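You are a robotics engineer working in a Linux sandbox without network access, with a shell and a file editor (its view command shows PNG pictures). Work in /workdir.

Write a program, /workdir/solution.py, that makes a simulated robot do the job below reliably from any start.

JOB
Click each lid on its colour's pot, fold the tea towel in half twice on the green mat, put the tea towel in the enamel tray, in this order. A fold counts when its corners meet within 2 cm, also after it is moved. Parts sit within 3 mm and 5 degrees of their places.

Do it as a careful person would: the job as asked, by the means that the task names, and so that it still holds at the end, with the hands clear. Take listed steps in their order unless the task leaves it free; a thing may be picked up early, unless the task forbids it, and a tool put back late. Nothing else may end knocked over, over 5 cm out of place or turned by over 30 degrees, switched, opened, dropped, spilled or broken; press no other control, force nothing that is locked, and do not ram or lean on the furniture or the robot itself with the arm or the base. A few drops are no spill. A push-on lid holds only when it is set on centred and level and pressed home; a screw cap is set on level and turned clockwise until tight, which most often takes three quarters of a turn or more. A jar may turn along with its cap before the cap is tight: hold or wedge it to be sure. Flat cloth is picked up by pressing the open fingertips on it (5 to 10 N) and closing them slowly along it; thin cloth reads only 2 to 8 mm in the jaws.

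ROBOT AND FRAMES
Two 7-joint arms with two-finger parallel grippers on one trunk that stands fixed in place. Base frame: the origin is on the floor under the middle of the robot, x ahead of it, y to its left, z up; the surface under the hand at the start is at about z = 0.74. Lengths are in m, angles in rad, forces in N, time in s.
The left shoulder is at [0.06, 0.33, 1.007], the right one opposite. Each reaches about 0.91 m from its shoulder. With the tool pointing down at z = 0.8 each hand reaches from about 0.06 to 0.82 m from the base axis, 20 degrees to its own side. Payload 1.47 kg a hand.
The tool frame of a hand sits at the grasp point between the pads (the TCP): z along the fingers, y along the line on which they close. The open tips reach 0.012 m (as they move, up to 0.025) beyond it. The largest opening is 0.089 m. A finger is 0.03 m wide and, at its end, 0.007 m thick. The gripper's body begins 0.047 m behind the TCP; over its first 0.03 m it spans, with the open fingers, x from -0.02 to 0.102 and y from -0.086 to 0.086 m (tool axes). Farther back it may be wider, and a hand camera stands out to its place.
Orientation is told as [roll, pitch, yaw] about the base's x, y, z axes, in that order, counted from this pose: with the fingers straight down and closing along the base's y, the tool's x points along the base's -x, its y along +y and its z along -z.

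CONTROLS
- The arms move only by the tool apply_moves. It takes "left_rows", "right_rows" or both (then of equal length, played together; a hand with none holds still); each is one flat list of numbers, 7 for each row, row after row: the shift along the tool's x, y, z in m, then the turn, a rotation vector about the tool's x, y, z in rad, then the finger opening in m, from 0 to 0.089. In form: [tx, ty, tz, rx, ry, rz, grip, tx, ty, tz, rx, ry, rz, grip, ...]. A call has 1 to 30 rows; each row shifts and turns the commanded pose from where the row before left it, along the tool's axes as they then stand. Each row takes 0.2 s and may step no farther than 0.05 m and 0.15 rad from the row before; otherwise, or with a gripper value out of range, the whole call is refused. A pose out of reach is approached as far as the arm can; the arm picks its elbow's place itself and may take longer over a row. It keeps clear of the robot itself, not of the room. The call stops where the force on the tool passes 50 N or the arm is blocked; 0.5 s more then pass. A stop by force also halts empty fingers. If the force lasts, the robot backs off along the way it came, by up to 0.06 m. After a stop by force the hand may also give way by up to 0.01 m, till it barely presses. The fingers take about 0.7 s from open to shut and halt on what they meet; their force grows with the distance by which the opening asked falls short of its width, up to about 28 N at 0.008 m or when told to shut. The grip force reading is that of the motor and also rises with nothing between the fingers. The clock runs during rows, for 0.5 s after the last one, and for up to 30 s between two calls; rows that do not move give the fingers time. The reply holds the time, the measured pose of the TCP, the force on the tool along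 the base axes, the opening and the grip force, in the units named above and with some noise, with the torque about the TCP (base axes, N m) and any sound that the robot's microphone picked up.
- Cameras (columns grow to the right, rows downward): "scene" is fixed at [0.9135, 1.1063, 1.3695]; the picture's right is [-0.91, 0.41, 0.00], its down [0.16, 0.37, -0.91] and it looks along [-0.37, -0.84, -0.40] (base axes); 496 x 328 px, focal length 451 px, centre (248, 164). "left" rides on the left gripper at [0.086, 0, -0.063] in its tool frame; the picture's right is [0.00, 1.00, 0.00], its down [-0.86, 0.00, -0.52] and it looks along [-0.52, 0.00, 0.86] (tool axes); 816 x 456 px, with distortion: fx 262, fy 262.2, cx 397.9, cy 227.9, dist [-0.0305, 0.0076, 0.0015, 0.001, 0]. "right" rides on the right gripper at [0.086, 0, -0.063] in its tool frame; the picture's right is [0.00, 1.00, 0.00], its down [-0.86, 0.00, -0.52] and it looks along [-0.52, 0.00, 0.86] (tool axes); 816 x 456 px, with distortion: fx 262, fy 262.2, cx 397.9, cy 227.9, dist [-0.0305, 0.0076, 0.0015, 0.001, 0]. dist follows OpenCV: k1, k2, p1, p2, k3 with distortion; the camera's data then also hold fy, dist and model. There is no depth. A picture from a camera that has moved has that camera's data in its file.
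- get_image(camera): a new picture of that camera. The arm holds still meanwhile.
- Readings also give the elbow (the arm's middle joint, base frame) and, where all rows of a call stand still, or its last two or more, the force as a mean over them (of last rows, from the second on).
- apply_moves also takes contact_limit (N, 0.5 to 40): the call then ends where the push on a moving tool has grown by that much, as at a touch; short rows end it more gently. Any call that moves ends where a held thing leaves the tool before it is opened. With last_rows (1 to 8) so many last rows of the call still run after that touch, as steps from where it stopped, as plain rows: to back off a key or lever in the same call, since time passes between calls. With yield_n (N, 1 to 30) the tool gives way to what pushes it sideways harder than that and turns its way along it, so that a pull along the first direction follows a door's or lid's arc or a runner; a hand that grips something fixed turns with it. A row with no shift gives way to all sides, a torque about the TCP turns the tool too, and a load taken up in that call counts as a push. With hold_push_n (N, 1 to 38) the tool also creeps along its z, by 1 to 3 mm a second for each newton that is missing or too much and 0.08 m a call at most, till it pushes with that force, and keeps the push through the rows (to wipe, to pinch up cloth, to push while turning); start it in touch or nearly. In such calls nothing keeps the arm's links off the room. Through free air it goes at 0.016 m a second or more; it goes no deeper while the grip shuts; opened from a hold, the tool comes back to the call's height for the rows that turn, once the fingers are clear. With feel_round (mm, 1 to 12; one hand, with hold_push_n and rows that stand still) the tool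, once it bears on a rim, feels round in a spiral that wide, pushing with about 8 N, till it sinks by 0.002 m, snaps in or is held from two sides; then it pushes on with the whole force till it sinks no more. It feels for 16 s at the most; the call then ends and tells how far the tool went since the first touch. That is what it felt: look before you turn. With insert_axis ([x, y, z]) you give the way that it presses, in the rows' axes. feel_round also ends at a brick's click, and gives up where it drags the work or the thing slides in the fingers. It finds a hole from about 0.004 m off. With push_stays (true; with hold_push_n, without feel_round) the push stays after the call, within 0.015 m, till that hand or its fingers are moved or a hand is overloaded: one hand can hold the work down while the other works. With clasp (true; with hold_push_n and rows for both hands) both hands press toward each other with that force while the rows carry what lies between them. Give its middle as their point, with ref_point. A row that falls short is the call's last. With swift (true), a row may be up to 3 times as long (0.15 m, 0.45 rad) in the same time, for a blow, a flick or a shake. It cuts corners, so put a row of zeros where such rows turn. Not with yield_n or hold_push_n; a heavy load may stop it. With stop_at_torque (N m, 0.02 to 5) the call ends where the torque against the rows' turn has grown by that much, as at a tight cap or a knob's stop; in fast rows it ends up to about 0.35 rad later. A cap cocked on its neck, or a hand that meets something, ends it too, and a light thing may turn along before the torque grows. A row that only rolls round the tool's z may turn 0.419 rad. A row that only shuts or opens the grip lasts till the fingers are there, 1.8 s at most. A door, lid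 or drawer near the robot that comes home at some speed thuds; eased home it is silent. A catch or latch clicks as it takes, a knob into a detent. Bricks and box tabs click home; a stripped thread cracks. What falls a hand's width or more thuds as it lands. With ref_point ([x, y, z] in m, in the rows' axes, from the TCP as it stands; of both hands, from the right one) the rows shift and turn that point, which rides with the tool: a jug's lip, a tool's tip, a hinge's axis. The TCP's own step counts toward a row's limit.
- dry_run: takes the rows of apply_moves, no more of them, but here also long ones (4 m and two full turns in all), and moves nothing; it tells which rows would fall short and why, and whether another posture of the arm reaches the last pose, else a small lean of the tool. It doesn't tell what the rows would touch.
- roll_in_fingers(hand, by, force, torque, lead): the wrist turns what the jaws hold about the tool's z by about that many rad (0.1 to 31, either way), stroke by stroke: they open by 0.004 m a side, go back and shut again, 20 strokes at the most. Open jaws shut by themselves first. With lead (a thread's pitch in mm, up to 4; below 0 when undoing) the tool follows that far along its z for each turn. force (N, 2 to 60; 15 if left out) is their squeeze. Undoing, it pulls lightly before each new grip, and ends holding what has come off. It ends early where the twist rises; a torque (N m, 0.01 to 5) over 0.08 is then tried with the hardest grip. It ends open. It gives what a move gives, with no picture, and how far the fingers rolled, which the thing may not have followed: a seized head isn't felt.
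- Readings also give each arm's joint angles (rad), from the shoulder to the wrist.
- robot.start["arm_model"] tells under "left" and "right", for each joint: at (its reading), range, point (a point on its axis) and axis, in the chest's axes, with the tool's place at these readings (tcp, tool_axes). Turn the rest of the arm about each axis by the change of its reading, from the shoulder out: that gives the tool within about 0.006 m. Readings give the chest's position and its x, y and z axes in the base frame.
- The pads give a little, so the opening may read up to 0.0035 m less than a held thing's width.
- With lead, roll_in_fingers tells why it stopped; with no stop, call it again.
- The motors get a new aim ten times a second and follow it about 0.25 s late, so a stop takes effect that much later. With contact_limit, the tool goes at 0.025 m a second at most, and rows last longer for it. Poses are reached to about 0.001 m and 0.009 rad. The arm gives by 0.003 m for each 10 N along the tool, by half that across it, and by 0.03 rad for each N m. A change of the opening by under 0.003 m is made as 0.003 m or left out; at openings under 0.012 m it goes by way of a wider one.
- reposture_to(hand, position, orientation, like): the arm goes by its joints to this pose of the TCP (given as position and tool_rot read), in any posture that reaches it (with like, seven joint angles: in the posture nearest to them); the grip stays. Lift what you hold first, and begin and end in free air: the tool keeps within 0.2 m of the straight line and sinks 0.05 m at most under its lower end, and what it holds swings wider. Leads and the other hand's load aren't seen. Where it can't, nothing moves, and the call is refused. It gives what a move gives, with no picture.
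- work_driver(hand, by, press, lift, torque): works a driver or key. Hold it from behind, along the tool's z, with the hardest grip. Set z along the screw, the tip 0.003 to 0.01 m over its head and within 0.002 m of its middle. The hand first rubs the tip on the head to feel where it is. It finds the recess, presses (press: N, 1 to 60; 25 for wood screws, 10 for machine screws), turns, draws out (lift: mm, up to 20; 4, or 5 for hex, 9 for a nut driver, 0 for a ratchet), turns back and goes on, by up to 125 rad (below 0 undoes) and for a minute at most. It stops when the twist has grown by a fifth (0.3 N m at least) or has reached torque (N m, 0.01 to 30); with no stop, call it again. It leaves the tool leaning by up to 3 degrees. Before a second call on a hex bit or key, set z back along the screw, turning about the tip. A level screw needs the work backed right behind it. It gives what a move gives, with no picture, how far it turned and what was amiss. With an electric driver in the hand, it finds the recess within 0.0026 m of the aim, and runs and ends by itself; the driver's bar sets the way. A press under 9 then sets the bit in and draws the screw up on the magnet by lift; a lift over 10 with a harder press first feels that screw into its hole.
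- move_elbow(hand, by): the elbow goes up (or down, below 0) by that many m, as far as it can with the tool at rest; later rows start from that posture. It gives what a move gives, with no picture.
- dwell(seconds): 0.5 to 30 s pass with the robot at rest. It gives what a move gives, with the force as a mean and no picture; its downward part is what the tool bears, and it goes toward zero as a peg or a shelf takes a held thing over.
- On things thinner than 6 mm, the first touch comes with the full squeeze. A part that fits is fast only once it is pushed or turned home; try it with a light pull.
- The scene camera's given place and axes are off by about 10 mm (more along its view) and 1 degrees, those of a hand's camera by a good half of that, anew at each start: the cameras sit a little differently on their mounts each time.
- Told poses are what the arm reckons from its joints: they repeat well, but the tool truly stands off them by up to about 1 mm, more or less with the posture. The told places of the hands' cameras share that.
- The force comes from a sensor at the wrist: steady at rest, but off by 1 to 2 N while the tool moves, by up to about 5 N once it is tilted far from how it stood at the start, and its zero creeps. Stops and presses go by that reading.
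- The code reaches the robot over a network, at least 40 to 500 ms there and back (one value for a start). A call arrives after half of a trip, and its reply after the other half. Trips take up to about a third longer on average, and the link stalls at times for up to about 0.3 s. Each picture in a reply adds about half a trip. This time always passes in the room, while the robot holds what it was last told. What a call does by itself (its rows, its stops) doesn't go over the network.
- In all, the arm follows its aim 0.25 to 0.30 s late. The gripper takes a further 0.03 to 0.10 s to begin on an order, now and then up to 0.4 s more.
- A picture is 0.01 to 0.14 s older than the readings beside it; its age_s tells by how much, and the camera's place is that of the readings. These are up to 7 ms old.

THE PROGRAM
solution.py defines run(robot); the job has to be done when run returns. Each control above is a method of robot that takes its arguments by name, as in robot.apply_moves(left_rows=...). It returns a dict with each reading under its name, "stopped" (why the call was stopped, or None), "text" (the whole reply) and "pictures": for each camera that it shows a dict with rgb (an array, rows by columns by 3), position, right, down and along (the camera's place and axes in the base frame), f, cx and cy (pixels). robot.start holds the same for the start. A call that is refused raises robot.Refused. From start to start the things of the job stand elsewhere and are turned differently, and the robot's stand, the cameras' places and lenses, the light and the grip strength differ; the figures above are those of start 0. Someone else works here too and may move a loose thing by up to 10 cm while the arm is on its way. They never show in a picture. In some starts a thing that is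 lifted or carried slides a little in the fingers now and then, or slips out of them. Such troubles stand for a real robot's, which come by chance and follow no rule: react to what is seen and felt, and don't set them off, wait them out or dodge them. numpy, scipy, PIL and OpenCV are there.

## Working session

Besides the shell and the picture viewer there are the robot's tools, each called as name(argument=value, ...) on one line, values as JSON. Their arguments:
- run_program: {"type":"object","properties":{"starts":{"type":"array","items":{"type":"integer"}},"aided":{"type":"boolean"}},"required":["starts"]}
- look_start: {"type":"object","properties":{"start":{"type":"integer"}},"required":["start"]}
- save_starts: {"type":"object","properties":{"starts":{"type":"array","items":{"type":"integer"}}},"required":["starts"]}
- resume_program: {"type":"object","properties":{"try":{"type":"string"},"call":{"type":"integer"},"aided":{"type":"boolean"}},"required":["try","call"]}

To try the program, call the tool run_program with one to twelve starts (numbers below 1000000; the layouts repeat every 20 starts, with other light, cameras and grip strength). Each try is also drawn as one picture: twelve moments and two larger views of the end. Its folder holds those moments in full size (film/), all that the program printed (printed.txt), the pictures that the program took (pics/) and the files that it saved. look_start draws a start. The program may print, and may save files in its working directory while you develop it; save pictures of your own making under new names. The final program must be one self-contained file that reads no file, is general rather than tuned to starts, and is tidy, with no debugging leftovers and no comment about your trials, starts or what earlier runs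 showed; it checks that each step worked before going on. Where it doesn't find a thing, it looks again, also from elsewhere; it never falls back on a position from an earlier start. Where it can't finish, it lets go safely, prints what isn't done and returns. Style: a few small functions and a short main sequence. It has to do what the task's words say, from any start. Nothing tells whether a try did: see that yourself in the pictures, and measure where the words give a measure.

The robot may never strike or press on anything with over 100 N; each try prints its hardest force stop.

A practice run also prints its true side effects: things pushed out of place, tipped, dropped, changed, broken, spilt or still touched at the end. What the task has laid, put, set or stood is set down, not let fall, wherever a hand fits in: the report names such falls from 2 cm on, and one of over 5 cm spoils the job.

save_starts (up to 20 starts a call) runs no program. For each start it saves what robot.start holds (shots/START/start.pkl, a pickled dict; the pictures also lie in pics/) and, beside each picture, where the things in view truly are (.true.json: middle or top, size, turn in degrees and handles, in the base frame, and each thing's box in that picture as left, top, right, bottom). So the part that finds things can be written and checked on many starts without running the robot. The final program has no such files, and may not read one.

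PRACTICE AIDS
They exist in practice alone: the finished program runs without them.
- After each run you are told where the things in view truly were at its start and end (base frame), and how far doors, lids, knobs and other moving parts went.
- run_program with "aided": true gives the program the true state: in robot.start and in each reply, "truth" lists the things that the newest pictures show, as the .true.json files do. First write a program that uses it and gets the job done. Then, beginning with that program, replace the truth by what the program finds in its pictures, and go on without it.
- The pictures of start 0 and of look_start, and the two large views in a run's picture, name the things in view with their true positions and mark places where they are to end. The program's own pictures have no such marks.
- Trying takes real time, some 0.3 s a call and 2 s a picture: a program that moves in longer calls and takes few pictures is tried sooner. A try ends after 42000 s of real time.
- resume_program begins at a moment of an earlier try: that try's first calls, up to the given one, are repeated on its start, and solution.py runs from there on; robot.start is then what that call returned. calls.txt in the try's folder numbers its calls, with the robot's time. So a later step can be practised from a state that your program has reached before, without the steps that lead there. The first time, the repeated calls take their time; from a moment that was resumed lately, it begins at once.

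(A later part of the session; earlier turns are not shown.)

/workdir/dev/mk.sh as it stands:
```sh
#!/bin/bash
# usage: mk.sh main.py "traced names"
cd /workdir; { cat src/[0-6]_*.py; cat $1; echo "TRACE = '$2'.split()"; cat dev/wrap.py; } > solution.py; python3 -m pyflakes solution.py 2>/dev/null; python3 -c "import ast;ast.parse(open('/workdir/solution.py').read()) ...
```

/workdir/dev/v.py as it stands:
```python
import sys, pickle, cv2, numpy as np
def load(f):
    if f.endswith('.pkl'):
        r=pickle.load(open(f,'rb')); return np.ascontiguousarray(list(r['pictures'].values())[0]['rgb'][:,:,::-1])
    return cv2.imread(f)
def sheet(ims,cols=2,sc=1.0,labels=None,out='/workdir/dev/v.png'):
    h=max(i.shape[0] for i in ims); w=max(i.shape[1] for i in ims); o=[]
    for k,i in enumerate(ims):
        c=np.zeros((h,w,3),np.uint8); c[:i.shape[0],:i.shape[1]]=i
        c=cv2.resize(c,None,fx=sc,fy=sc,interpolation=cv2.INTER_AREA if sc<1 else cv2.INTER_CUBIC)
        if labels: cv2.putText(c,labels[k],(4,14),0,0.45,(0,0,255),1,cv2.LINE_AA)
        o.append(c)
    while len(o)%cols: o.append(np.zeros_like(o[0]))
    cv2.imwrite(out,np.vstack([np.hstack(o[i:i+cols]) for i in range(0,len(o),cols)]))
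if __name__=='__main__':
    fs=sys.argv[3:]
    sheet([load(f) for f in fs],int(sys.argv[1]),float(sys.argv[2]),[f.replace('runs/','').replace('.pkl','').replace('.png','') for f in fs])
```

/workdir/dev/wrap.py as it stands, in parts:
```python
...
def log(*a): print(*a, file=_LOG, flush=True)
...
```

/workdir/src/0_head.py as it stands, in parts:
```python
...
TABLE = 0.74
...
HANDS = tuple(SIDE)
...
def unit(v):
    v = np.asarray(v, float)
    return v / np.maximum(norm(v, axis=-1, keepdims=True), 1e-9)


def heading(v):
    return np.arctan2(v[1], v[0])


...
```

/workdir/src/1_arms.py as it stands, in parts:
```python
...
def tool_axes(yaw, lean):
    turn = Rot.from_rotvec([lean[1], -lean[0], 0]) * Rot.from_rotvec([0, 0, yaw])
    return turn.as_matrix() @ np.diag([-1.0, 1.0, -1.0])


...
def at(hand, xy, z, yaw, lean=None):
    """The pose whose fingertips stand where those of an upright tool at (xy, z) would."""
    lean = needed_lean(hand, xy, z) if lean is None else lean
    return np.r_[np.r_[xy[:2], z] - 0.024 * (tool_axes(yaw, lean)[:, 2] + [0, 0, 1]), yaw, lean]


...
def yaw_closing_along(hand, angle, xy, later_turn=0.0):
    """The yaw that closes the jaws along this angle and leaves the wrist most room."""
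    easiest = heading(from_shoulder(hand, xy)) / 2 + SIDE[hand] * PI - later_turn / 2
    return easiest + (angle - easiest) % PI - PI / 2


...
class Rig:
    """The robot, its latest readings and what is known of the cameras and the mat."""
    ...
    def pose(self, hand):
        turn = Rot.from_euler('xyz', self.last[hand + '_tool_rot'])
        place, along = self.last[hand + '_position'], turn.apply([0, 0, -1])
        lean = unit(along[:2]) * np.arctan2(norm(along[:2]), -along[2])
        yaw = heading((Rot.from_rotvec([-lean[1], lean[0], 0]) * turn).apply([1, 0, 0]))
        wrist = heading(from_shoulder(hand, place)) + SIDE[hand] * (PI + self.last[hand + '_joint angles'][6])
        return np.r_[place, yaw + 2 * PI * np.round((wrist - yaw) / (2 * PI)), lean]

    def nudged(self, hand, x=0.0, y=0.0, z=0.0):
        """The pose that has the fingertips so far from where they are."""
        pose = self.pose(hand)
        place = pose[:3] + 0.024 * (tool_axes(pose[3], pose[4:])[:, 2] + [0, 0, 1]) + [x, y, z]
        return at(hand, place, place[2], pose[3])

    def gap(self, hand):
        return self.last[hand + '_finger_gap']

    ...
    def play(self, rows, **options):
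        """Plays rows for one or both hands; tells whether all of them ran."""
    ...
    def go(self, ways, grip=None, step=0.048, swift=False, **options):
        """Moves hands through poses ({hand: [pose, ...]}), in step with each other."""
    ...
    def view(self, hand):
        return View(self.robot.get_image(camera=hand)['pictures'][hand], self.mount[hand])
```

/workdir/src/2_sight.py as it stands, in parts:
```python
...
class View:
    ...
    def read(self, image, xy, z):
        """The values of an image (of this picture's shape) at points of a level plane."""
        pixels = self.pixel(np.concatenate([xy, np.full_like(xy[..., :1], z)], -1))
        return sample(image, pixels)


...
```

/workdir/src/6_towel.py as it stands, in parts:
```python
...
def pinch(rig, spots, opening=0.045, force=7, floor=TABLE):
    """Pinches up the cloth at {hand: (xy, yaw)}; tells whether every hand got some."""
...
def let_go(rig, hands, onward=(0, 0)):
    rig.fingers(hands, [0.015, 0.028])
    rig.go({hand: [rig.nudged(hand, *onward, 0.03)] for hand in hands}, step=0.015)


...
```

View /workdir/dev/v.png

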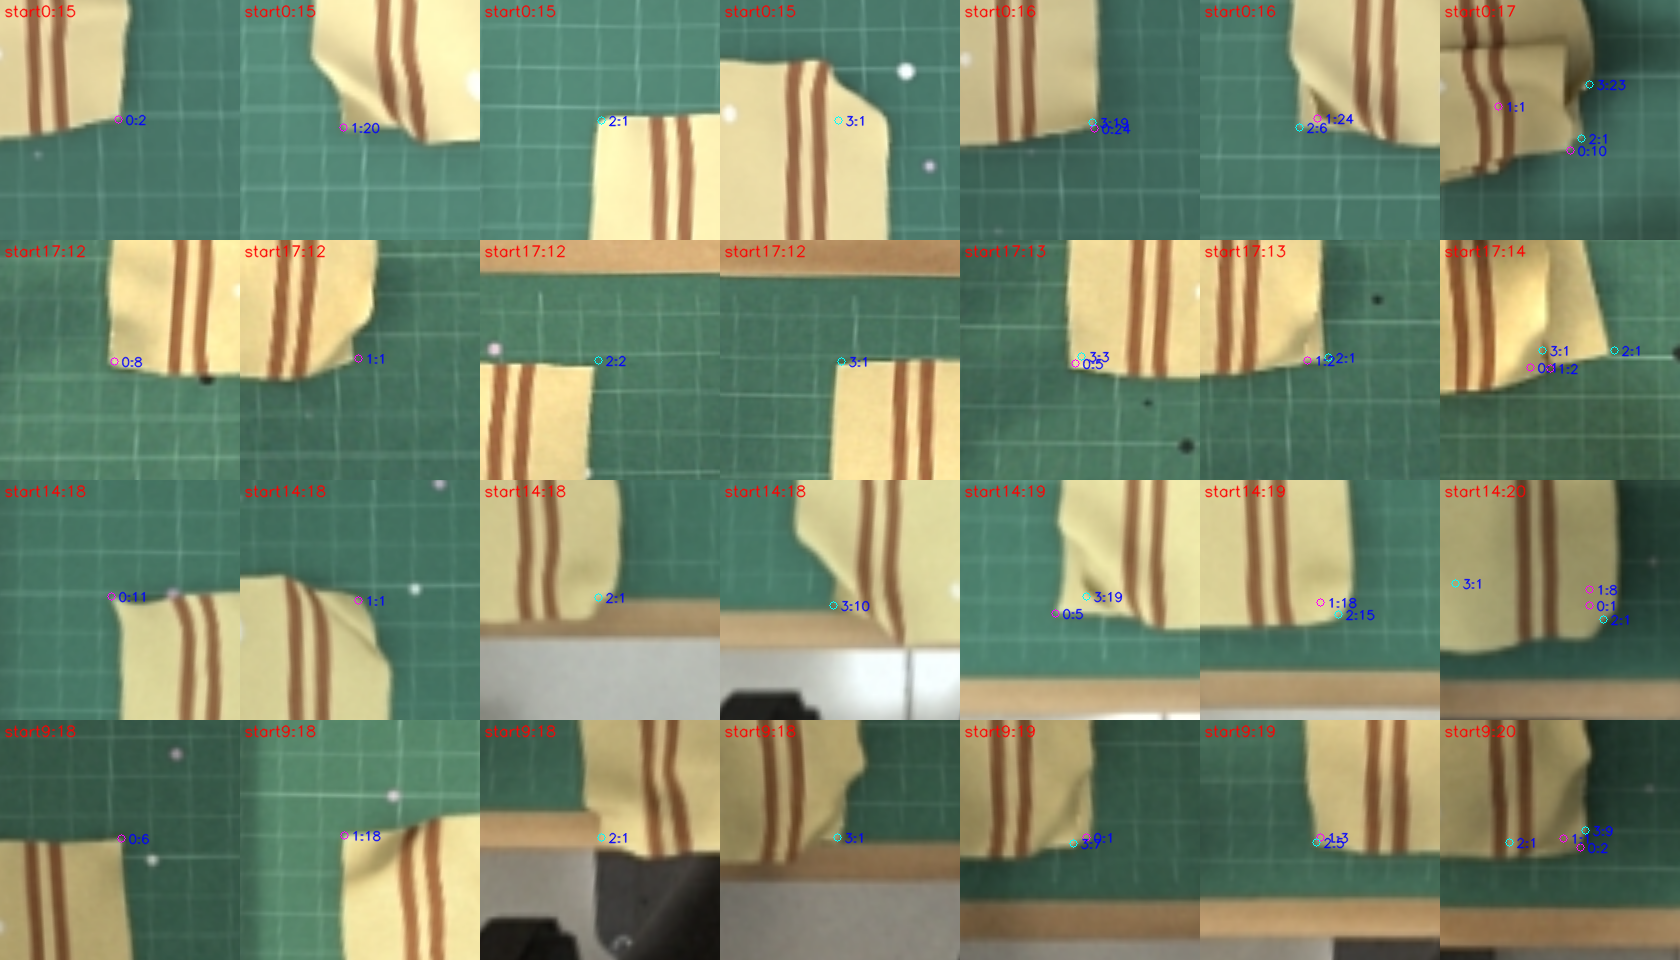

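```bash
cd /workdir; grep -n "^mat" -A1 runs/017_start17/log.txt; sed -n '/shot011/,/shot014/p' runs/017_start17/log.txt | cut -c1-260; sed -n 38,56p runs/017_start17/calls.txt | cut -c1-150
```

```text
6:mat [-7.000e-04  4.400e-03  1.500e-03  8.000e-04 -7.500e-03  1.370e-02
7-  8.000e-04 -4.000e-04 -9.700e-03  6.400e-03 -4.000e-04 -5.100e-03
--
20:mat [-1.600e-03  5.700e-03 -1.500e-03  8.900e-03 -8.500e-03  1.280e-02
21- -3.000e-04  2.400e-03 -6.400e-03  1.280e-02 -1.300e-03 -5.000e-04
  #33 shot011_right [[0.347, 0.004, 0.753], [0.34, -0.423, 0.753], [0.504, -0.469, 0.742], [0.65, -0.059, 0.741]] open 0.82 d [309, 170, 427, 435, 498, 478]
> pinch_tips {left: (523, [0.3451, 0.0079], [0.5229, -0.8524], 0.9665, 0.8136, [-0.1639, -0.9865]), right: (53, [0.3378, -0.4238], [0.633, 0.7741], 0.8828, 0.8203, [-0.0815, 0.9967])}, 0.0171
  #34 t=80.4 real 5 l [0.3571, -0.0129, 0.8505] [-0.0, -0.0, -2.59] F[0.0, 0.0, -0.3] gap 0.0451 0.0 r [0.3527, -0.4058, 0.8485] [-0.0, -0.0, 2.46] F[0.4, -0.1, -0.2] gap 0.0449 0.0  
  #35 t=81.9 real 6 l [0.3583, -0.0131, 0.7703] [0.0, -0.0, -2.59] F[0.0, 0.1, 0.1] gap 0.0451 0.1 r [0.3542, -0.4042, 0.771] [0.0, 0.0, 2.46] F[0.1, 0.0, -0.1] gap 0.0449 0.1  
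  #36 t=87.6 real 81 l [0.3598, -0.0161, 0.7657] [0.02, -0.0, -2.59] F[0.9, -3.3, 5.5] gap 0.0019 27.6 r [0.3566, -0.4038, 0.7677] [-0.0, 0.01, 2.46] F[0.9, 2.8, 7.6] gap 0.0024 28.0 {'hold_push_n': 7} 
< pinch_tips True
> lay_out 0.2830, 0.0100, -1
  #37 t=91.2 real 50 l [0.42, -0.0102, 1.1084] [-0.01, 0.0, -2.58] F[0.1, -0.1, 0.0] gap 0.0019 28.0 r [0.4211, -0.3834, 1.1102] [0.0, -0.01, 2.46] F[0.5, -0.4, -0.2] gap 0.0024 27.7  
  #38 t=93.2 real 31 r [0.4209, -0.3974, 1.1098] [0.0, -0.0, 2.46] F[0.3, 0.9, -0.2] gap 0.0024 27.9 {'contact_limit': 2} stopped in row 5 (right hand): the force on the tool changed by as much as was asked; the commanded pose now lies on the row's line, as fa
  #39 t=97.8 real 58 l [0.3704, -0.0075, 0.7741] [0.0, 0.0, -2.58] F[0.5, 0.1, 0.5] gap 0.0016 27.7 r [0.37, -0.3853, 0.7747] [0.0, 0.0, 2.47] F[0.4, 0.0, -0.1] gap 0.0024 28.0  
  #40 t=99.5 real 18 l [0.3701, -0.0078, 0.7741] [0.0, -0.0, -2.58] F[0.1, 0.1, 0.2] gap 0.0276 0.1 r [0.3697, -0.3853, 0.7745] [0.0, 0.0, 2.47] F[0.4, -0.2, 0.0] gap 0.0276 0.0  
  #41 t=101.1 real 13 l [0.3444, -0.0088, 0.8042] [0.0, 0.0, -2.58] F[0.0, 0.1, 0.0] gap 0.0276 0.0 r [0.3445, -0.3857, 0.8036] [0.0, 0.0, 2.47] F[0.3, -0.2, 0.2] gap 0.0276 0.1  
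< lay_out True
  #42 t=103.0 real 6 l [0.3493, 0.2819, 1.021] [0.0, 0.0, 3.14] F[0.1, -0.1, 0.4] gap 0.0883 0.1 r [0.4007, -0.2175, 1.1527] [0.0, 0.35, -3.14] F[0.3, -0.5, -1.1] gap 0.0888 0.0  
  #43 shot012_right [[0.348, 0.009, 0.748], [0.347, -0.407, 0.741], [0.652, -0.426, 0.742], [0.655, 0.008, 0.741]] open 1.00 d [307, 305, 416, 434, 530, 516]
< spread <(750, 2)>
FLAT 0.4317 [0.308, 0.323, 0.314, 0.314, 0.314, 0.312, 0.312, 0.312, 0.314, 0.314, 0.314, 0.314, 0.314, 0.314, 0.314, 0.318, 0.314, 0.313, 0.314, 0.316, 0.312]
> fold_first <(750, 2)>
  #44 t=105.6 real 7 l [0.4977, -0.0097, 0.8491] [0.0, -0.01, 1.56] F[0.8, -0.7, 1.4] gap 0.0449 0.1 r [0.4975, -0.3937, 0.8498] [-0.0, -0.01, 1.56] F[0.6, 0.0, 0.4] gap 0.0456 0.0  
  #45 t=107.4 real 7 l [0.4969, -0.0102, 0.7684] [-0.0, 0.0, 1.56] F[0.2, -0.3, 0.1] gap 0.0449 0.0 r [0.497, -0.3954, 0.7701] [0.0, 0.0, 1.56] F[0.5, -0.1, 0.0] gap 0.0456 0.0  
  #46 t=111.7 real 75 l [0.4982, -0.0109, 0.766] [-0.01, 0.01, 1.56] F[-0.5, -0.1, 7.7] gap 0.0024 27.6 r [0.497, -0.3955, 0.7661] [-0.0, 0.01, 1.56] F[-0.9, -0.9, 6.4] gap 0.0024 28.0 {'hold_push_n': 7} 
> lay_out 0.1465, 0.0050, 1
  #47 t=114.2 real 62 l [0.4198, -0.0098, 0.9723] [0.01, -0.0, 1.57] F[0.0, -0.1, -0.1] gap 0.0024 27.7 r [0.4196, -0.3833, 0.9739] [0.0, -0.0, 1.56] F[0.6, -0.2, -0.1] gap 0.0024 27.9  
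  #48 t=116.6 real 52 r [0.4204, -0.4077, 0.9737] [0.0, -0.0, 1.56] F[0.4, 1.7, -0.2] gap 0.0024 27.7 {'contact_limit': 2} stopped in row 7 (right hand): the force on the tool changed by as much as was asked; the commanded pose now lies on the row's line, as f
  #49 t=120.9 real 105 l [0.5163, -0.0009, 0.7739] [0.0, 0.0, 1.57] F[0.3, -0.1, 1.0] gap 0.0024 27.9 r [0.516, -0.3927, 0.7739] [-0.0, 0.0, 1.57] F[-0.1, -0.1, 0.5] gap 0.0024 28.1  
  #50 t=122.9 real 37 l [0.5159, -0.0008, 0.7736] [0.0, 0.0, 1.56] F[0.1, -0.1, 0.1] gap 0.0283 0.0 r [0.5161, -0.3927, 0.7738] [-0.0, 0.0, 1.57] F[0.1, -0.1, -0.2] gap 0.0276 0.0  
  #51 t=124.6 real 19 l [0.5404, -0.0008, 0.8037] [0.0, 0.0, 1.56] F[0.1, -0.2, -0.1] gap 0.0283 0.0 r [0.5422, -0.3927, 0.8041] [0.0, -0.0, 1.57] F[0.1, -0.1, -0.1] gap 0.0276 0.1  
< lay_out True
< fold_first True
  #52 t=127.5 real 10 l [0.3496, 0.2823, 1.021] [-0.01, 0.0, 3.14] F[0.2, 0.0, 0.1] gap 0.0888 0.1 r [0.4012, -0.2161, 1.1509] [0.0, 0.35, 3.14] F[-0.2, -0.1, -0.7] gap 0.0888 0.0  
  #53 shot013_right [[0.38, 0.02, 0.745], [0.38, -0.406, 0.742], [0.381, -0.417, 0.741], [0.383, 0.018, 0.743]] open 0.51 d [4, 11, 426, 435, 437, 424]
STRIP 0.438 [0.154, 0.158, 0.156, 0.156, 0.156, 0.156, 0.156, 0.156, 0.158, 0.159, 0.16, 0.16, 0.158, 0.158, 0.158, 0.158, 0.158, 0.158, 0.158, 0.16, 0.158]
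> fold_second <(593, 2)>
> pinch_layers right, [0.4507, -0.1947], -3.1424, 0.0600, 0.0027, 0.0055
  #54 t=129.9 real 6 r [0.4495, -0.194, 0.8497] [-0.0, -0.0, -3.14] F[-0.2, 0.0, -0.3] gap 0.0600 0.1  
  #55 t=131.5 real 8 r [0.4515, -0.1944, 0.7702] [0.0, 0.0, 3.14] F[0.0, 0.2, 0.0] gap 0.0600 0.0  
  #56 t=137.4 real 83 r [0.4539, -0.1932, 0.7668] [-0.0, 0.01, -3.14] F[0.4, 2.4, 9.5] gap 0.0112 28.2 {'hold_push_n': 10} 
  #57 t=138.6 real 28 r [0.4514, -0.1948, 0.7705] [0.0, -0.0, 3.14] F[0.1, 0.1, 0.0] gap 0.0108 27.4  
  #58 t=140.0 real 26 r [0.4516, -0.1948, 0.7706] [0.0, -0.0, 3.14] F[0.0, 0.1, -0.1] gap 0.0288 0.0  
  #59 t=148.1 real 158 r [0.4539, -0.1931, 0.7666] [0.01, 0.0, 3.13] F[-1.1, 0.1, 10.2] gap 0.0048 5.7 {'hold_push_n': 10} 
  #60 t=149.4 real 22 r [0.4523, -0.1945, 0.7714] [0.0, -0.0, 3.14] F[0.2, 0.1, -0.1] gap 0.0040 4.2  
< pinch_layers True
  #61 t=152.1 real 49 r [0.4502, -0.3075, 1.0154] [-0.0, -0.0, 3.14] F[-0.1, 0.0, -0.4] gap 0.0040 3.9  
  #62 t=155.1 real 48 r [0.4483, -0.0358, 0.7761] [0.0, 0.0, -3.14] F[-0.8, 0.3, 3.5] gap 0.0043 6.1  
  #63 t=156.9 real 14 r [0.448, -0.0364, 0.7758] [0.0, 0.0, -3.14] F[-0.1, -0.1, -0.3] gap 0.0276 0.0  
  #64 t=158.5 real 9 r [0.4485, -0.0169, 0.8062] [-0.0, 0.0, -3.14] F[0.3, -0.2, -0.1] gap 0.0276 0.1  
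< fold_second True
  #65 t=161.0 real 5 l [0.3467, 0.2835, 1.021] [0.0, 0.0, -3.14] F[-0.1, 0.1, 0.4] gap 0.0888 0.0 r [0.4014, -0.2154, 1.1509] [0.0, 0.35, 3.14] F[-0.4, -0.1, -0.8] gap 0.0888 0.0  
  #66 shot014_right [[0.393, -0.213, 0.741], [0.393, -0.223, 0.742], [0.402, -0.255, 0.741], [0.402, -0.219, 0.741]] open 0.27 d [10, 33, 10, 36, 42, 9]
38 93.2 s apply_moves
39 97.8 s apply_moves
40 99.5 s apply_moves
41 101.1 s apply_moves
42 103.0 s apply_moves
43 103.4 s get_image
44 105.6 s apply_moves
45 107.4 s apply_moves
46 111.7 s apply_moves
47 114.2 s apply_moves
48 116.6 s apply_moves
49 120.9 s apply_moves
50 122.9 s apply_moves
51 124.6 s apply_moves
52 127.5 s apply_moves
53 127.9 s get_image
54 129.9 s apply_moves
55 131.5 s apply_moves
56 137.4 s apply_moves
```

```bash
cd /workdir; cat dev/e10.py | head -60; cat dev/build.sh dev/lg.sh; ls dev/lock
```

```text
import os, random
def variant(n):
    for k in range(n):
        try:
            os.mkdir('/workdir/dev/lock/%d' % k); return k
        except FileExistsError: pass
    return random.randrange(n)
def squeeze(b, h, opening, force):
    gaps = [opening] * 2 + list(np.linspace(opening, 0, int(opening / 0.0065) + 1)) + [0]
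    b.grip[h] = 0
    b.call('apply_moves', **{h + '_rows': [v for i, g in enumerate(gaps) for v in [2e-4 * (-1) ** i, 0, 0, 0, 0, 0, float(g)]]}, hold_push_n=force)
def gather(b, h, p, yaw, opening, force, lo, hi):
    b.go(**{h: [at(h, [*p, 0.83], yaw)]}, swift=True, grip=opening)
    b.go(**{h: [at(h, [*p, 0.77], yaw)]}, step=0.03)
    squeeze(b, h, opening, force)
    for _ in range(3):
        b.go(**{h: [b.pose(h) + [0, 0, 0.009, 0, 0, 0]]})
        snap(b, h)
        if lo < b.last[h + '_finger_gap'] < hi: return True
        b.fingers([0.015, 0.03], [h])
        squeeze(b, h, 0.03, force)
def lay_packet(b, h, x, y, z, yaw, extra, lean):
    """Lays what hangs from the hand toward +y, to end with the hand at x, y over a floor at z."""
    b.go(**{h: [at(h, [x, y - 0.2 - extra, z + 0.27], yaw)]})
    b.pic('scene')
    way = [(0.2 + extra, 0.235, 0), (0.17 + extra, 0.2, 0), (0.03, 0.06, lean), (0, 0.036, lean)]
    b.go(**{h: [at(h, [x, y - dy, z + dz], yaw, np.array([0, -a])) for dy, dz, a in way]})
    snap(b, h)
    b.fingers([0.015, 0.025], [h])
    b.go(**{h: [b.pose(h) + [0, 0.02 + 0.03 * lean, 0.03, 0, 0, 0]]}, step=0.015)
def run(robot):
    b = Bot(robot); b.fix = {'left': CAL[:6], 'right': CAL[6:12]}; b.mat = CAL[12:14]
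    var = variant(3); log('variant', var); yl = b.mat[1] + 0.32
    p = np.array([0.42, -0.212])
    gather(b, 'right', p, -PI, 0.065, 10, 0.0027, 0.005)
    b.go(right=[at('right', [*p, 0.85], -PI)])
    lay_packet(b, 'right', p[0], yl - 0.12, 0.74, -PI, 0.07, [0, 0.5, 0.5][var])
    c, stripes = look(b)
    u, L, W = long_axis(c); ends, w, even = midline(c, u)
    log('CARRY', 'area %.4f L %.3f W %.3f w %.3f even %.2f' % (area(c), L, W, w, even), ends)
    b.go(right=[over('right', b.mat + [-0.05, -0.1], 0.3, -1.5 * PI, 0.1)], swift=True); snap(b, 'right')
    d, o = [(0.022, 0.055), (0.03, 0.07), (0.015, 0.04)][var]
    p = ends[1] - d * u + [0.005, 0]
    gather(b, 'left', p, yaw_for('left', ang(u), p, PI), o, 10, 0.003, 0.009)
    t = b.mat + [0.05, 0.49]
    b.go(left=[at('left', [*p, 0.85], PI), at('left', [p[0], p[1] - 0.08, 1.01], PI)])
    snap(b, 'right')
    lay_packet(b, 'left', t[0], t[1] + 0.085, 0.753, PI, 0.05, [0, 0.5, 0.5][var])
    b.go(left=[at('left', [t[0], t[1] + 0.1, 0.9], PI), over('left', t - [0.03, 0], 0.3, PI)], swift=True, grip=0.089); snap(b, 'left')
#!/bin/bash
cd /workdir; cat "$@" | grep -v '^from vis' > solution.py; python3 -c "import ast;ast.parse(open('/workdir/solution.py').read())"
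#!/bin/bash
sed -E 's/ q\[[^]]*\]//g; s/real [0-9.]+//; s/apply_moves //' "$@" | grep -v "^get_image\|gap 0.08" | cut -c1-170
0
```

```bash
cd /workdir; cat > dev/x_base.py <<'EOF'
import re as _re, os as _os
def boot(robot, rundir):
    L = open('/workdir/runs/%s/log.txt' % rundir).read(); x = np.array(_re.findall(r'\nmat \[([^\]]*)\]', L)[-1].split(), float)
    rig = Rig(robot); rig.mount = {'left': x[:6], 'right': x[6:12]}; rig.mat = x[12:14]
    for h in HANDS: rig.grip[h] = 0 if rig.gap(h) < 0.013 else rig.gap(h)
    return rig
def corners(rig, pic=None):
    r = rig.robot.get_image(camera=pic) if pic else rig.last
    T = [x for x in r.get('truth') or [] if x['name'] == 'tea towel']
    return np.array(T[0]['own_corners']) if T else None
def note(rig, label):
    C = corners(rig); log('NOTE', label, None if C is None else C.tolist())
EOF
cat > dev/xmk.sh <<'EOF'
#!/bin/bash
cd /workdir; cat dev/x_base.py $1 > /tmp/x_main.py; dev/mk.sh /tmp/x_main.py "$2"
EOF
chmod +x dev/xmk.sh
cat > dev/x1.py <<'EOF'
def unpinch(rig, ways, force=6, width=0.05):
    rows = {}
    for hand, out in ways.items():
        p = rig.pose(hand); local = tool_axes(p[3], p[4:]).T @ np.r_[out, 0]
        gaps = np.arange(0.014, width + 0.001, 0.006); steps = np.diff(np.r_[0.002, gaps]) / 2
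        rows[hand] = [[0.0002 * (-1) ** k, 0, 0, 0, 0, 0, 0] for k in range(2)] + [[*(local * s), 0, 0, 0, g] for g, s in zip(gaps, steps)] + [[0.0002, 0, 0, 0, 0, 0, gaps[-1]]]
        rig.grip[hand] = gaps[-1]
    rig.play(rows, hold_push_n=force)
def run(robot):
    rig = boot(robot, '017_start17')
    C = corners(rig, 'right')
    inw = {'left': unit([-1, -1]), 'right': unit([-1, 1])}; tip = {'left': C[3, :2], 'right': C[2, :2]}
    spots = {h: (tip[h] + 0.024 * inw[h], yaw_closing_along(h, heading(inw[h]), tip[h])) for h in HANDS}
    pinch(rig, spots); note(rig, 'pinched')
    for h in HANDS: rig.view(h)
    rig.go({h: [rig.nudged(h, z=0.04)] for h in HANDS}); note(rig, 'lifted')
    for h in HANDS: rig.view(h)
    rig.go({h: [rig.nudged(h, z=-0.037)] for h in HANDS}); note(rig, 'down')
    unpinch(rig, {h: -inw[h] for h in HANDS}); note(rig, 'unpinched')
    for h in HANDS: rig.view(h)
    rig.go({h: [rig.nudged(h, z=0.03)] for h in HANDS}); note(rig, 'up')
    for h in HANDS: rig.view(h)
EOF
dev/xmk.sh dev/x1.py ""
```

```text
(no output)
```

resume_program(try="017_start17", call=42, aided=true)

```text
start 17: the program ran to its end; ended at 130 s after 16 calls; force stops 1, the hardest at 83 N; side effects: none; picture: runs/018_start17/film.png
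truly, at the start (base frame, m): pot lid middle [0.257, 0.208, 0.757], turned -90.0 degrees; pot lid middle [0.261, 0.44, 0.754], turned -105.0 degrees; pot lid middle [0.247, 0.117, 0.757], turned 129.0 degrees; pot lid middle [0.257, 0.27, 0.757], turned -90.0 degrees; pot lid middle [0.257, 0.332, 0.757], turned -90.0 degrees; tea towel middle [0.331, -0.399, 0.759], its own corners [[0.323, -0.362, 0.741], [0.451, -0.472, 0.743], [0.372, -0.424, 0.793], [0.21, -0.346, 0.741]], 25% lying open; green mat top [0.45, -0.22, 0.74], turned 90.0 degrees; enamel tray top [0.5, 0.27, 0.753], turned -90.0 degrees; drying rack middle [0.53, 0.615, 0.754], turned -90.0 degrees; enamel tray middle [0.5, 0.27, 0.761], turned -90.0 degrees
truly, at the end (base frame, m): pot lid middle [0.261, 0.44, 0.754], turned -105.0 degrees; pot lid middle [0.257, 0.332, 0.757], turned -90.0 degrees; tea towel middle [0.516, -0.195, 0.741], its own corners [[0.366, 0.02, 0.751], [0.362, -0.402, 0.741], [0.669, -0.416, 0.742], [0.67, 0.02, 0.741]], 99% lying open; green mat top [0.45, -0.22, 0.74], turned 90.0 degrees; enamel tray top [0.5, 0.27, 0.753], turned -90.0 degrees; enamel tray middle [0.5, 0.27, 0.761], turned -90.0 degrees; finger paint board middle [0.425, 0.27, 0.744], turned -90.0 degrees; finger paint set middle [0.335, 0.27, 0.769], turned -90.0 degrees
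```

```bash
cd /workdir; d=$(ls -d runs/* | tail -1); cut -c1-250 $d/log.txt; python3 dev/v.py 2 0.8 $d/shot00[2-9]*.pkl
```

```text
  #1 shot001_right [[0.348, 0.009, 0.748], [0.347, -0.407, 0.741], [0.652, -0.426, 0.742], [0.655, 0.008, 0.741]] open 1.00 d [307, 305, 416, 434, 530, 516]
  #2 t=105.7 real 10 l [0.6366, -0.0073, 0.8448] [-0.0, -0.01, 2.35] F[0.1, -0.1, -0.6] gap 0.0449 0.0 r [0.6361, -0.4087, 0.8484] [-0.0, 0.0, -2.36] F[0.6, -0.3, -0.6] gap 0.0456 0.0  
  #3 t=107.4 real 10 l [0.6389, -0.0089, 0.7721] [0.0, 0.0, 2.36] F[-0.2, -0.1, -0.1] gap 0.0449 0.1 r [0.6353, -0.4084, 0.7721] [0.01, 0.01, -2.36] F[0.3, -0.2, 0.0] gap 0.0456 0.0  
  #4 t=116.2 real 120 l [0.6399, -0.013, 0.766] [0.0, 0.01, 2.36] F[-0.8, -2.5, 7.2] gap 0.0053 4.0 r [0.6385, -0.406, 0.7663] [0.01, 0.01, -2.35] F[-0.3, 2.1, 6.7] gap 0.0012 28.0 {'hold_push_n': 7} 
NOTE pinched [[0.357, 0.009, 0.75], [0.356, -0.412, 0.741], [0.641, -0.409, 0.741], [0.643, -0.009, 0.74]]
  #5 shot002_left [[0.357, 0.009, 0.75], [0.356, -0.412, 0.741], [0.641, -0.409, 0.741], [0.643, -0.009, 0.74]] open 0.98 d [286, 285, 421, 400, 505, 494]
  #6 shot003_right [[0.357, 0.009, 0.75], [0.356, -0.412, 0.741], [0.641, -0.409, 0.741], [0.643, -0.009, 0.74]] open 0.98 d [286, 285, 421, 400, 505, 494]
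  #7 t=119.2 real 32 l [0.6395, -0.0089, 0.7989] [-0.0, -0.01, 2.36] F[0.1, 0.0, -0.1] gap 0.0024 27.7 r [0.6363, -0.4087, 0.8003] [0.0, -0.0, -2.36] F[0.4, -0.1, 0.0] gap 0.0000 21.9  stopped in row 1 (right hand): the held thing left the tool; the 
NOTE lifted [[0.366, 0.02, 0.751], [0.362, -0.402, 0.741], [0.667, -0.412, 0.743], [0.644, -0.004, 0.767]]
  #8 shot004_left [[0.366, 0.02, 0.751], [0.362, -0.402, 0.741], [0.667, -0.412, 0.743], [0.644, -0.004, 0.768]] open 0.98 d [279, 305, 422, 409, 526, 488]
  #9 shot005_right [[0.366, 0.02, 0.751], [0.362, -0.402, 0.741], [0.667, -0.412, 0.743], [0.644, -0.004, 0.768]] open 0.98 d [279, 305, 422, 409, 526, 488]
  #10 t=122.1 real 29 l [0.639, -0.0098, 0.7669] [-0.0, -0.0, 2.36] F[0.2, 0.0, 0.6] gap 0.0024 27.8 r [0.6364, -0.4086, 0.7671] [-0.01, -0.01, -2.36] F[0.3, -0.1, 0.3] gap 0.0000 23.1  stopped in row 1 (right hand): the force on the tool passed its 
NOTE down [[0.366, 0.02, 0.751], [0.362, -0.402, 0.741], [0.668, -0.412, 0.743], [0.645, -0.003, 0.741]]
  #11 t=125.2 real 40 l [0.6572, 0.0057, 0.7637] [0.0, 0.0, 2.36] F[-1.2, -0.4, 5.0] gap 0.0508 1.5 r [0.6547, -0.4251, 0.7645] [-0.0, -0.0, -2.36] F[-0.2, 0.8, 4.9] gap 0.0504 2.0 {'hold_push_n': 6} 
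NOTE unpinched [[0.366, 0.02, 0.751], [0.362, -0.402, 0.741], [0.669, -0.417, 0.742], [0.669, 0.02, 0.741]]
  #12 shot006_left [[0.366, 0.02, 0.751], [0.362, -0.402, 0.741], [0.669, -0.417, 0.742], [0.669, 0.02, 0.741]] open 0.99 d [303, 307, 422, 437, 531, 521]
  #13 shot007_right [[0.366, 0.02, 0.751], [0.362, -0.402, 0.741], [0.669, -0.417, 0.742], [0.669, 0.02, 0.741]] open 0.99 d [303, 307, 422, 437, 531, 521]
  #14 t=128.4 real 12 l [0.6561, 0.0071, 0.7881] [-0.0, -0.0, 2.36] F[0.0, -0.2, 0.0] gap 0.0499 0.0 r [0.6525, -0.425, 0.7894] [0.0, -0.0, -2.36] F[0.1, 0.0, -0.2] gap 0.0496 0.0  
NOTE up [[0.366, 0.02, 0.751], [0.362, -0.402, 0.741], [0.669, -0.416, 0.742], [0.67, 0.02, 0.741]]
  #15 shot008_left [[0.366, 0.02, 0.751], [0.362, -0.402, 0.741], [0.669, -0.416, 0.742], [0.67, 0.02, 0.741]] open 0.99 d [304, 307, 422, 436, 531, 522]
  #16 shot009_right [[0.366, 0.02, 0.751], [0.362, -0.402, 0.741], [0.669, -0.416, 0.742], [0.67, 0.02, 0.741]] open 0.99 d [304, 307, 422, 436, 531, 522]
```

View /workdir/dev/v.png

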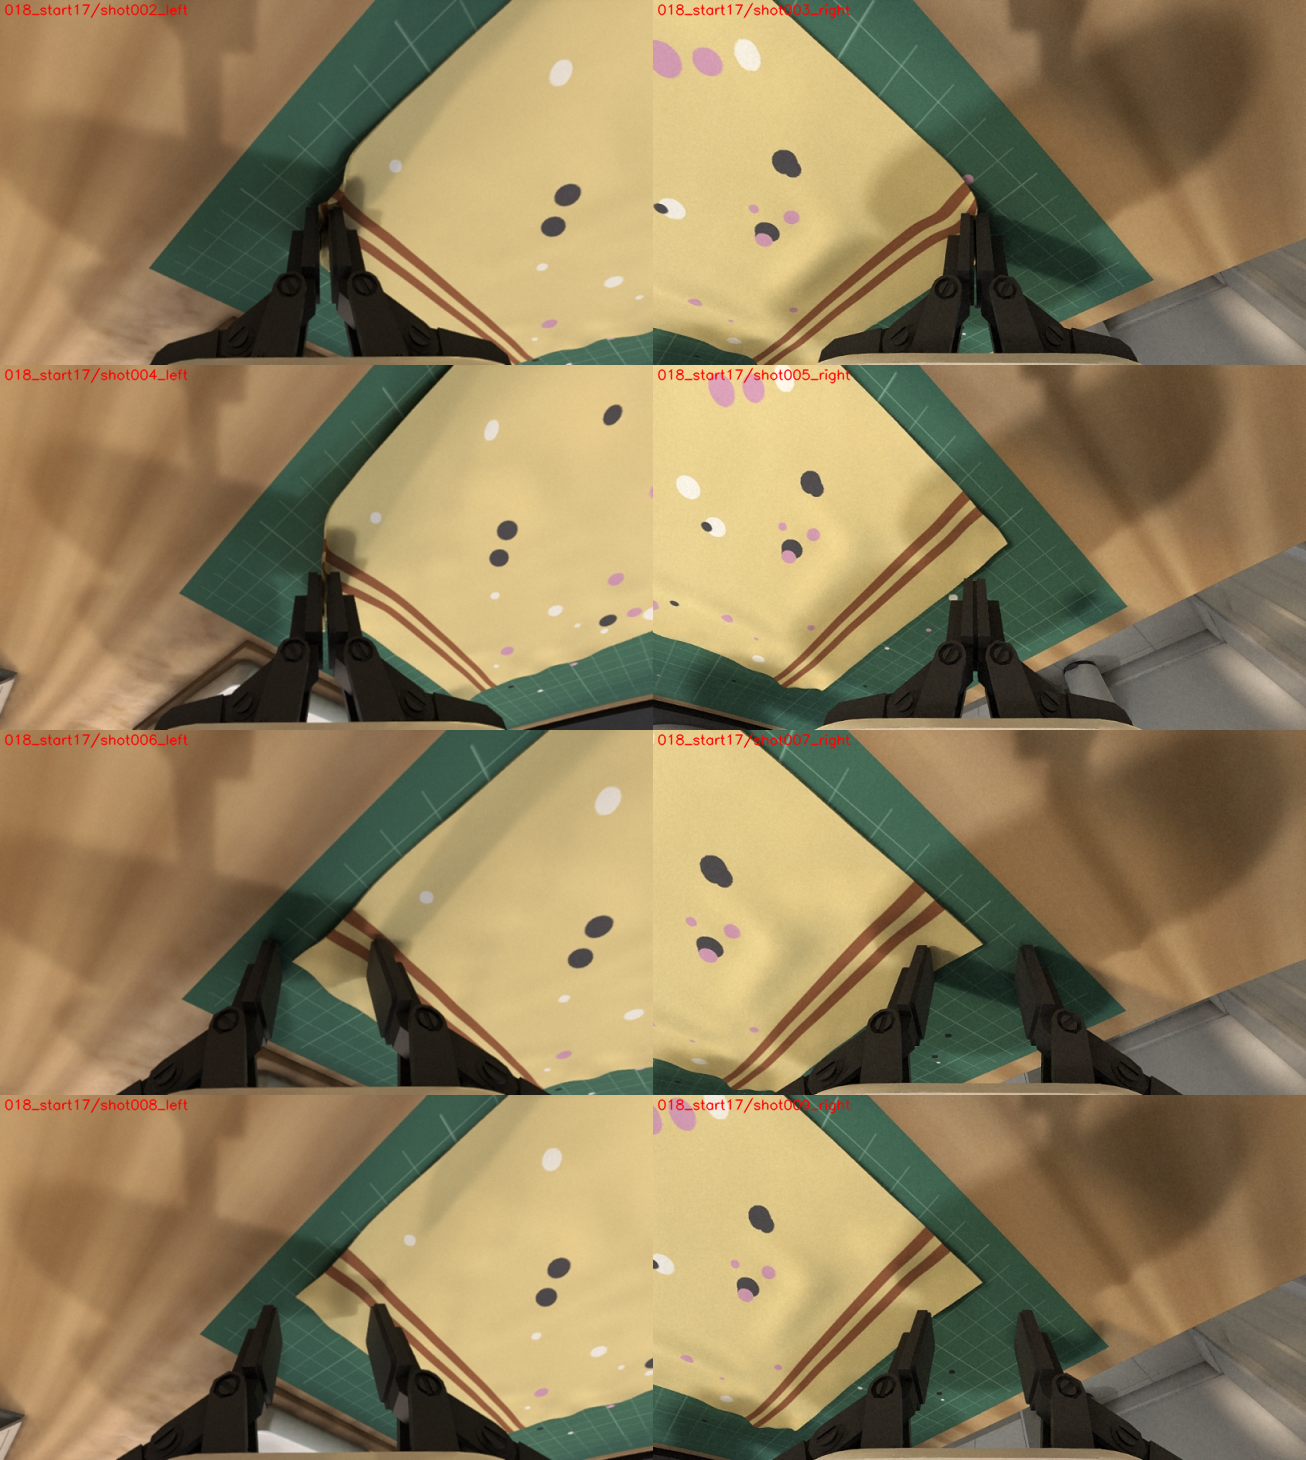

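```bash
cd /workdir; cat >> dev/x_base.py <<'EOF'
def widen(rig, ways, start, width, force=6):
    rows = {}
    for hand, out in ways.items():
        p = rig.pose(hand); local = tool_axes(p[3], p[4:]).T @ np.r_[out, 0]
        gaps = np.linspace(max(start, 0.006), width, int((width - start) / 0.006) + 1)[1:]; steps = np.diff(np.r_[start, gaps]) / 2
        rows[hand] = [[0.0002 * (-1) ** k, 0, 0, 0, 0, 0, rig.grip[hand]] for k in range(2)] + [[*(local * s), 0, 0, 0, g] for g, s in zip(gaps, steps)] + [[0.0002, 0, 0, 0, 0, 0, gaps[-1]]]
        rig.grip[hand] = gaps[-1]
    rig.play(rows, hold_push_n=force)
def stretch(rig, tip, inw, start=0.045, inset=0.008):
    spots = {h: (tip[h] + (inset + start / 2) * inw[h], yaw_closing_along(h, heading(inw[h]), tip[h])) for h in tip}
    rig.go({h: [at(h, xy, TABLE + 0.09, yaw)] for h, (xy, yaw) in spots.items()}, grip=start, swift=True)
    rig.go({h: [at(h, xy, TABLE + 0.028, yaw)] for h, (xy, yaw) in spots.items()}, step=0.03)
    note(rig, 'on')
    for h in tip: rig.view(h)
    widen(rig, {h: -inw[h] for h in tip}, start, 0.085)
    rig.go({h: [rig.nudged(h, z=0.04)] for h in tip}); note(rig, 'stretched')
    for h in tip: rig.view(h)
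EOF
cat > dev/x1.py <<'EOF'
def run(robot):
    rig = boot(robot, '017_start17')
    C = corners(rig, 'right')
    stretch(rig, {'right': C[1, :2]}, {'right': unit([1, 1])})
    C = corners(rig)
    inw = unit([-1, -1]); tip = C[3, :2]; yaw = yaw_closing_along('left', heading(inw), tip)
    pinch(rig, {'left': (tip + 0.024 * inw, yaw)}); note(rig, 'pinched')
    rig.go({'left': [at('left', tip + 0.03 * inw, 0.83, yaw)]}); note(rig, 'lifted')
    robot.dwell(seconds=5)
    rig.go({'left': [at('left', tip + 0.02 * inw, 0.774, yaw)]}); note(rig, 'down')
    let_go(rig, ['left'], -0.025 * inw); note(rig, 'let go')
    rig.view('left')
    C = corners(rig)
    stretch(rig, {'left': C[3, :2]}, {'left': inw})
EOF
dev/xmk.sh dev/x1.py ""
```

```text
(no output)
```

resume_program(try="017_start17", call=42, aided=true)

```text
start 17: the program ran to its end; ended at 149 s after 22 calls; force stops 0; side effects: none; picture: runs/019_start17/film.png
truly, at the start (base frame, m): pot lid middle [0.257, 0.208, 0.757], turned -90.0 degrees; pot lid middle [0.261, 0.44, 0.754], turned -105.0 degrees; pot lid middle [0.247, 0.117, 0.757], turned 129.0 degrees; pot lid middle [0.257, 0.27, 0.757], turned -90.0 degrees; pot lid middle [0.257, 0.332, 0.757], turned -90.0 degrees; tea towel middle [0.331, -0.399, 0.759], its own corners [[0.323, -0.362, 0.741], [0.451, -0.472, 0.743], [0.372, -0.424, 0.793], [0.21, -0.346, 0.741]], 25% lying open; green mat top [0.45, -0.22, 0.74], turned 90.0 degrees; enamel tray top [0.5, 0.27, 0.753], turned -90.0 degrees; drying rack middle [0.53, 0.615, 0.754], turned -90.0 degrees; enamel tray middle [0.5, 0.27, 0.761], turned -90.0 degrees
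truly, at the end (base frame, m): pot lid middle [0.257, 0.208, 0.757], turned -90.0 degrees; pot lid middle [0.261, 0.44, 0.754], turned -105.0 degrees; pot lid middle [0.247, 0.117, 0.757], turned 129.0 degrees; pot lid middle [0.257, 0.27, 0.757], turned -90.0 degrees; pot lid middle [0.257, 0.332, 0.757], turned -90.0 degrees; tea towel middle [0.513, -0.187, 0.741], its own corners [[0.364, 0.03, 0.75], [0.349, -0.399, 0.741], [0.664, -0.41, 0.743], [0.675, 0.027, 0.741]], 99% lying open; green mat top [0.45, -0.22, 0.74], turned 90.0 degrees; enamel tray top [0.5, 0.27, 0.753], turned -90.0 degrees; enamel tray middle [0.5, 0.27, 0.761], turned -90.0 degrees; finger paint board middle [0.425, 0.27, 0.744], turned -90.0 degrees; finger paint set middle [0.335, 0.27, 0.769], turned -90.0 degrees
```

```bash
cd /workdir; d=$(ls -d runs/* | tail -1); cut -c1-200 $d/log.txt; python3 dev/v.py 2 0.8 $d/shot00[2-9]*.pkl
```

```text
  #1 shot001_right [[0.348, 0.009, 0.748], [0.347, -0.407, 0.741], [0.652, -0.426, 0.742], [0.655, 0.008, 0.741]] open 1.00 d [307, 305, 416, 434, 530, 516]
  #2 t=105.5 real 9 r [0.3695, -0.384, 0.8288] [-0.0, -0.0, 2.36] F[-0.1, -0.4, -0.4] gap 0.0451 0.0  
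  #3 t=107.1 real 10 r [0.3696, -0.3859, 0.7685] [-0.0, -0.0, 2.35] F[0.2, -0.1, -0.1] gap 0.0451 0.1  
NOTE on [[0.348, 0.009, 0.748], [0.347, -0.407, 0.741], [0.652, -0.426, 0.742], [0.655, 0.008, 0.741]]
  #4 shot002_right [[0.348, 0.009, 0.748], [0.347, -0.407, 0.741], [0.652, -0.426, 0.742], [0.655, 0.008, 0.741]] open 1.00 d [307, 305, 416, 434, 530, 516]
  #5 t=110.5 real 36 r [0.357, -0.4, 0.7541] [-0.01, 0.01, 2.36] F[0.1, 0.6, 4.9] gap 0.0859 2.1 {'hold_push_n': 6} 
  #6 t=111.7 real 15 r [0.3562, -0.399, 0.7926] [0.0, -0.0, 2.36] F[0.4, -0.1, 0.2] gap 0.0852 0.1  
NOTE stretched [[0.348, 0.009, 0.748], [0.337, -0.418, 0.741], [0.652, -0.426, 0.743], [0.655, 0.008, 0.741]]
  #7 shot003_right [[0.348, 0.009, 0.748], [0.337, -0.418, 0.741], [0.652, -0.426, 0.743], [0.655, 0.008, 0.741]] open 1.00 d [307, 315, 427, 434, 530, 531]
  #8 t=115.1 real 8 l [0.6386, -0.0092, 0.8532] [-0.0, 0.0, 2.36] F[0.2, -0.1, 0.1] gap 0.0449 0.1  
  #9 t=117.6 real 11 l [0.6375, -0.01, 0.7687] [-0.0, 0.0, 2.36] F[0.2, -0.1, 0.1] gap 0.0449 0.1  
  #10 t=125.9 real 113 l [0.6383, -0.0117, 0.7658] [0.0, 0.0, 2.35] F[-1.2, -0.6, 6.5] gap 0.0032 3.0 {'hold_push_n': 7} 
NOTE pinched [[0.361, 0.024, 0.75], [0.345, -0.404, 0.741], [0.659, -0.416, 0.743], [0.641, -0.009, 0.74]]
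  #11 t=127.3 real 25 l [0.6318, -0.0125, 0.8238] [0.0, -0.0, 2.36] F[0.1, -0.2, -0.5] gap 0.0032 3.2  
NOTE lifted [[0.363, 0.03, 0.75], [0.349, -0.4, 0.741], [0.663, -0.41, 0.742], [0.636, -0.008, 0.792]]
  #12 t=133.3 real 83 {'seconds': 5} 
  #13 t=134.8 real 17 l [0.6422, -0.0053, 0.7752] [-0.01, 0.0, 2.35] F[0.1, -0.1, -0.4] gap 0.0032 3.0  
NOTE down [[0.363, 0.03, 0.75], [0.349, -0.4, 0.741], [0.663, -0.41, 0.743], [0.646, -0.001, 0.743]]
  #14 t=136.6 real 17 l [0.6421, -0.0054, 0.7751] [-0.01, 0.0, 2.35] F[0.2, 0.0, -0.1] gap 0.0283 0.0  
  #15 t=138.2 real 10 l [0.66, 0.0124, 0.8049] [0.0, -0.0, 2.35] F[0.1, -0.2, -0.4] gap 0.0283 0.0  
NOTE let go [[0.363, 0.03, 0.75], [0.349, -0.4, 0.741], [0.663, -0.41, 0.743], [0.665, 0.019, 0.741]]
  #16 shot004_left [[0.363, 0.03, 0.75], [0.349, -0.4, 0.741], [0.663, -0.41, 0.743], [0.665, 0.019, 0.741]] open 0.99 d [302, 314, 430, 429, 532, 524]
  #17 t=140.8 real 7 l [0.6435, -0.0023, 0.8304] [0.0, 0.0, 2.36] F[0.0, 0.0, 0.0] gap 0.0451 0.0  
  #18 t=142.5 real 11 l [0.6435, -0.0027, 0.7675] [0.0, 0.0, 2.36] F[0.0, -0.2, -0.2] gap 0.0451 0.0  
NOTE on [[0.363, 0.03, 0.75], [0.349, -0.4, 0.741], [0.663, -0.41, 0.743], [0.665, 0.019, 0.741]]
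  #19 shot005_left [[0.363, 0.03, 0.75], [0.349, -0.4, 0.741], [0.663, -0.41, 0.743], [0.665, 0.019, 0.741]] open 0.99 d [302, 314, 430, 429, 532, 524]
  #20 t=145.9 real 22 l [0.6573, 0.0107, 0.7545] [0.0, 0.0, 2.36] F[-0.4, -0.4, 2.5] gap 0.0856 0.9 {'hold_push_n': 6} 
  #21 t=147.9 real 12 l [0.6566, 0.0117, 0.7907] [-0.0, 0.0, 2.36] F[0.1, -0.1, 0.1] gap 0.0848 0.1  
NOTE stretched [[0.364, 0.03, 0.75], [0.349, -0.399, 0.741], [0.664, -0.41, 0.743], [0.675, 0.027, 0.741]]
  #22 shot006_left [[0.364, 0.03, 0.75], [0.349, -0.399, 0.741], [0.664, -0.41, 0.743], [0.675, 0.027, 0.741]] open 0.99 d [311, 315, 429, 437, 532, 536]
```

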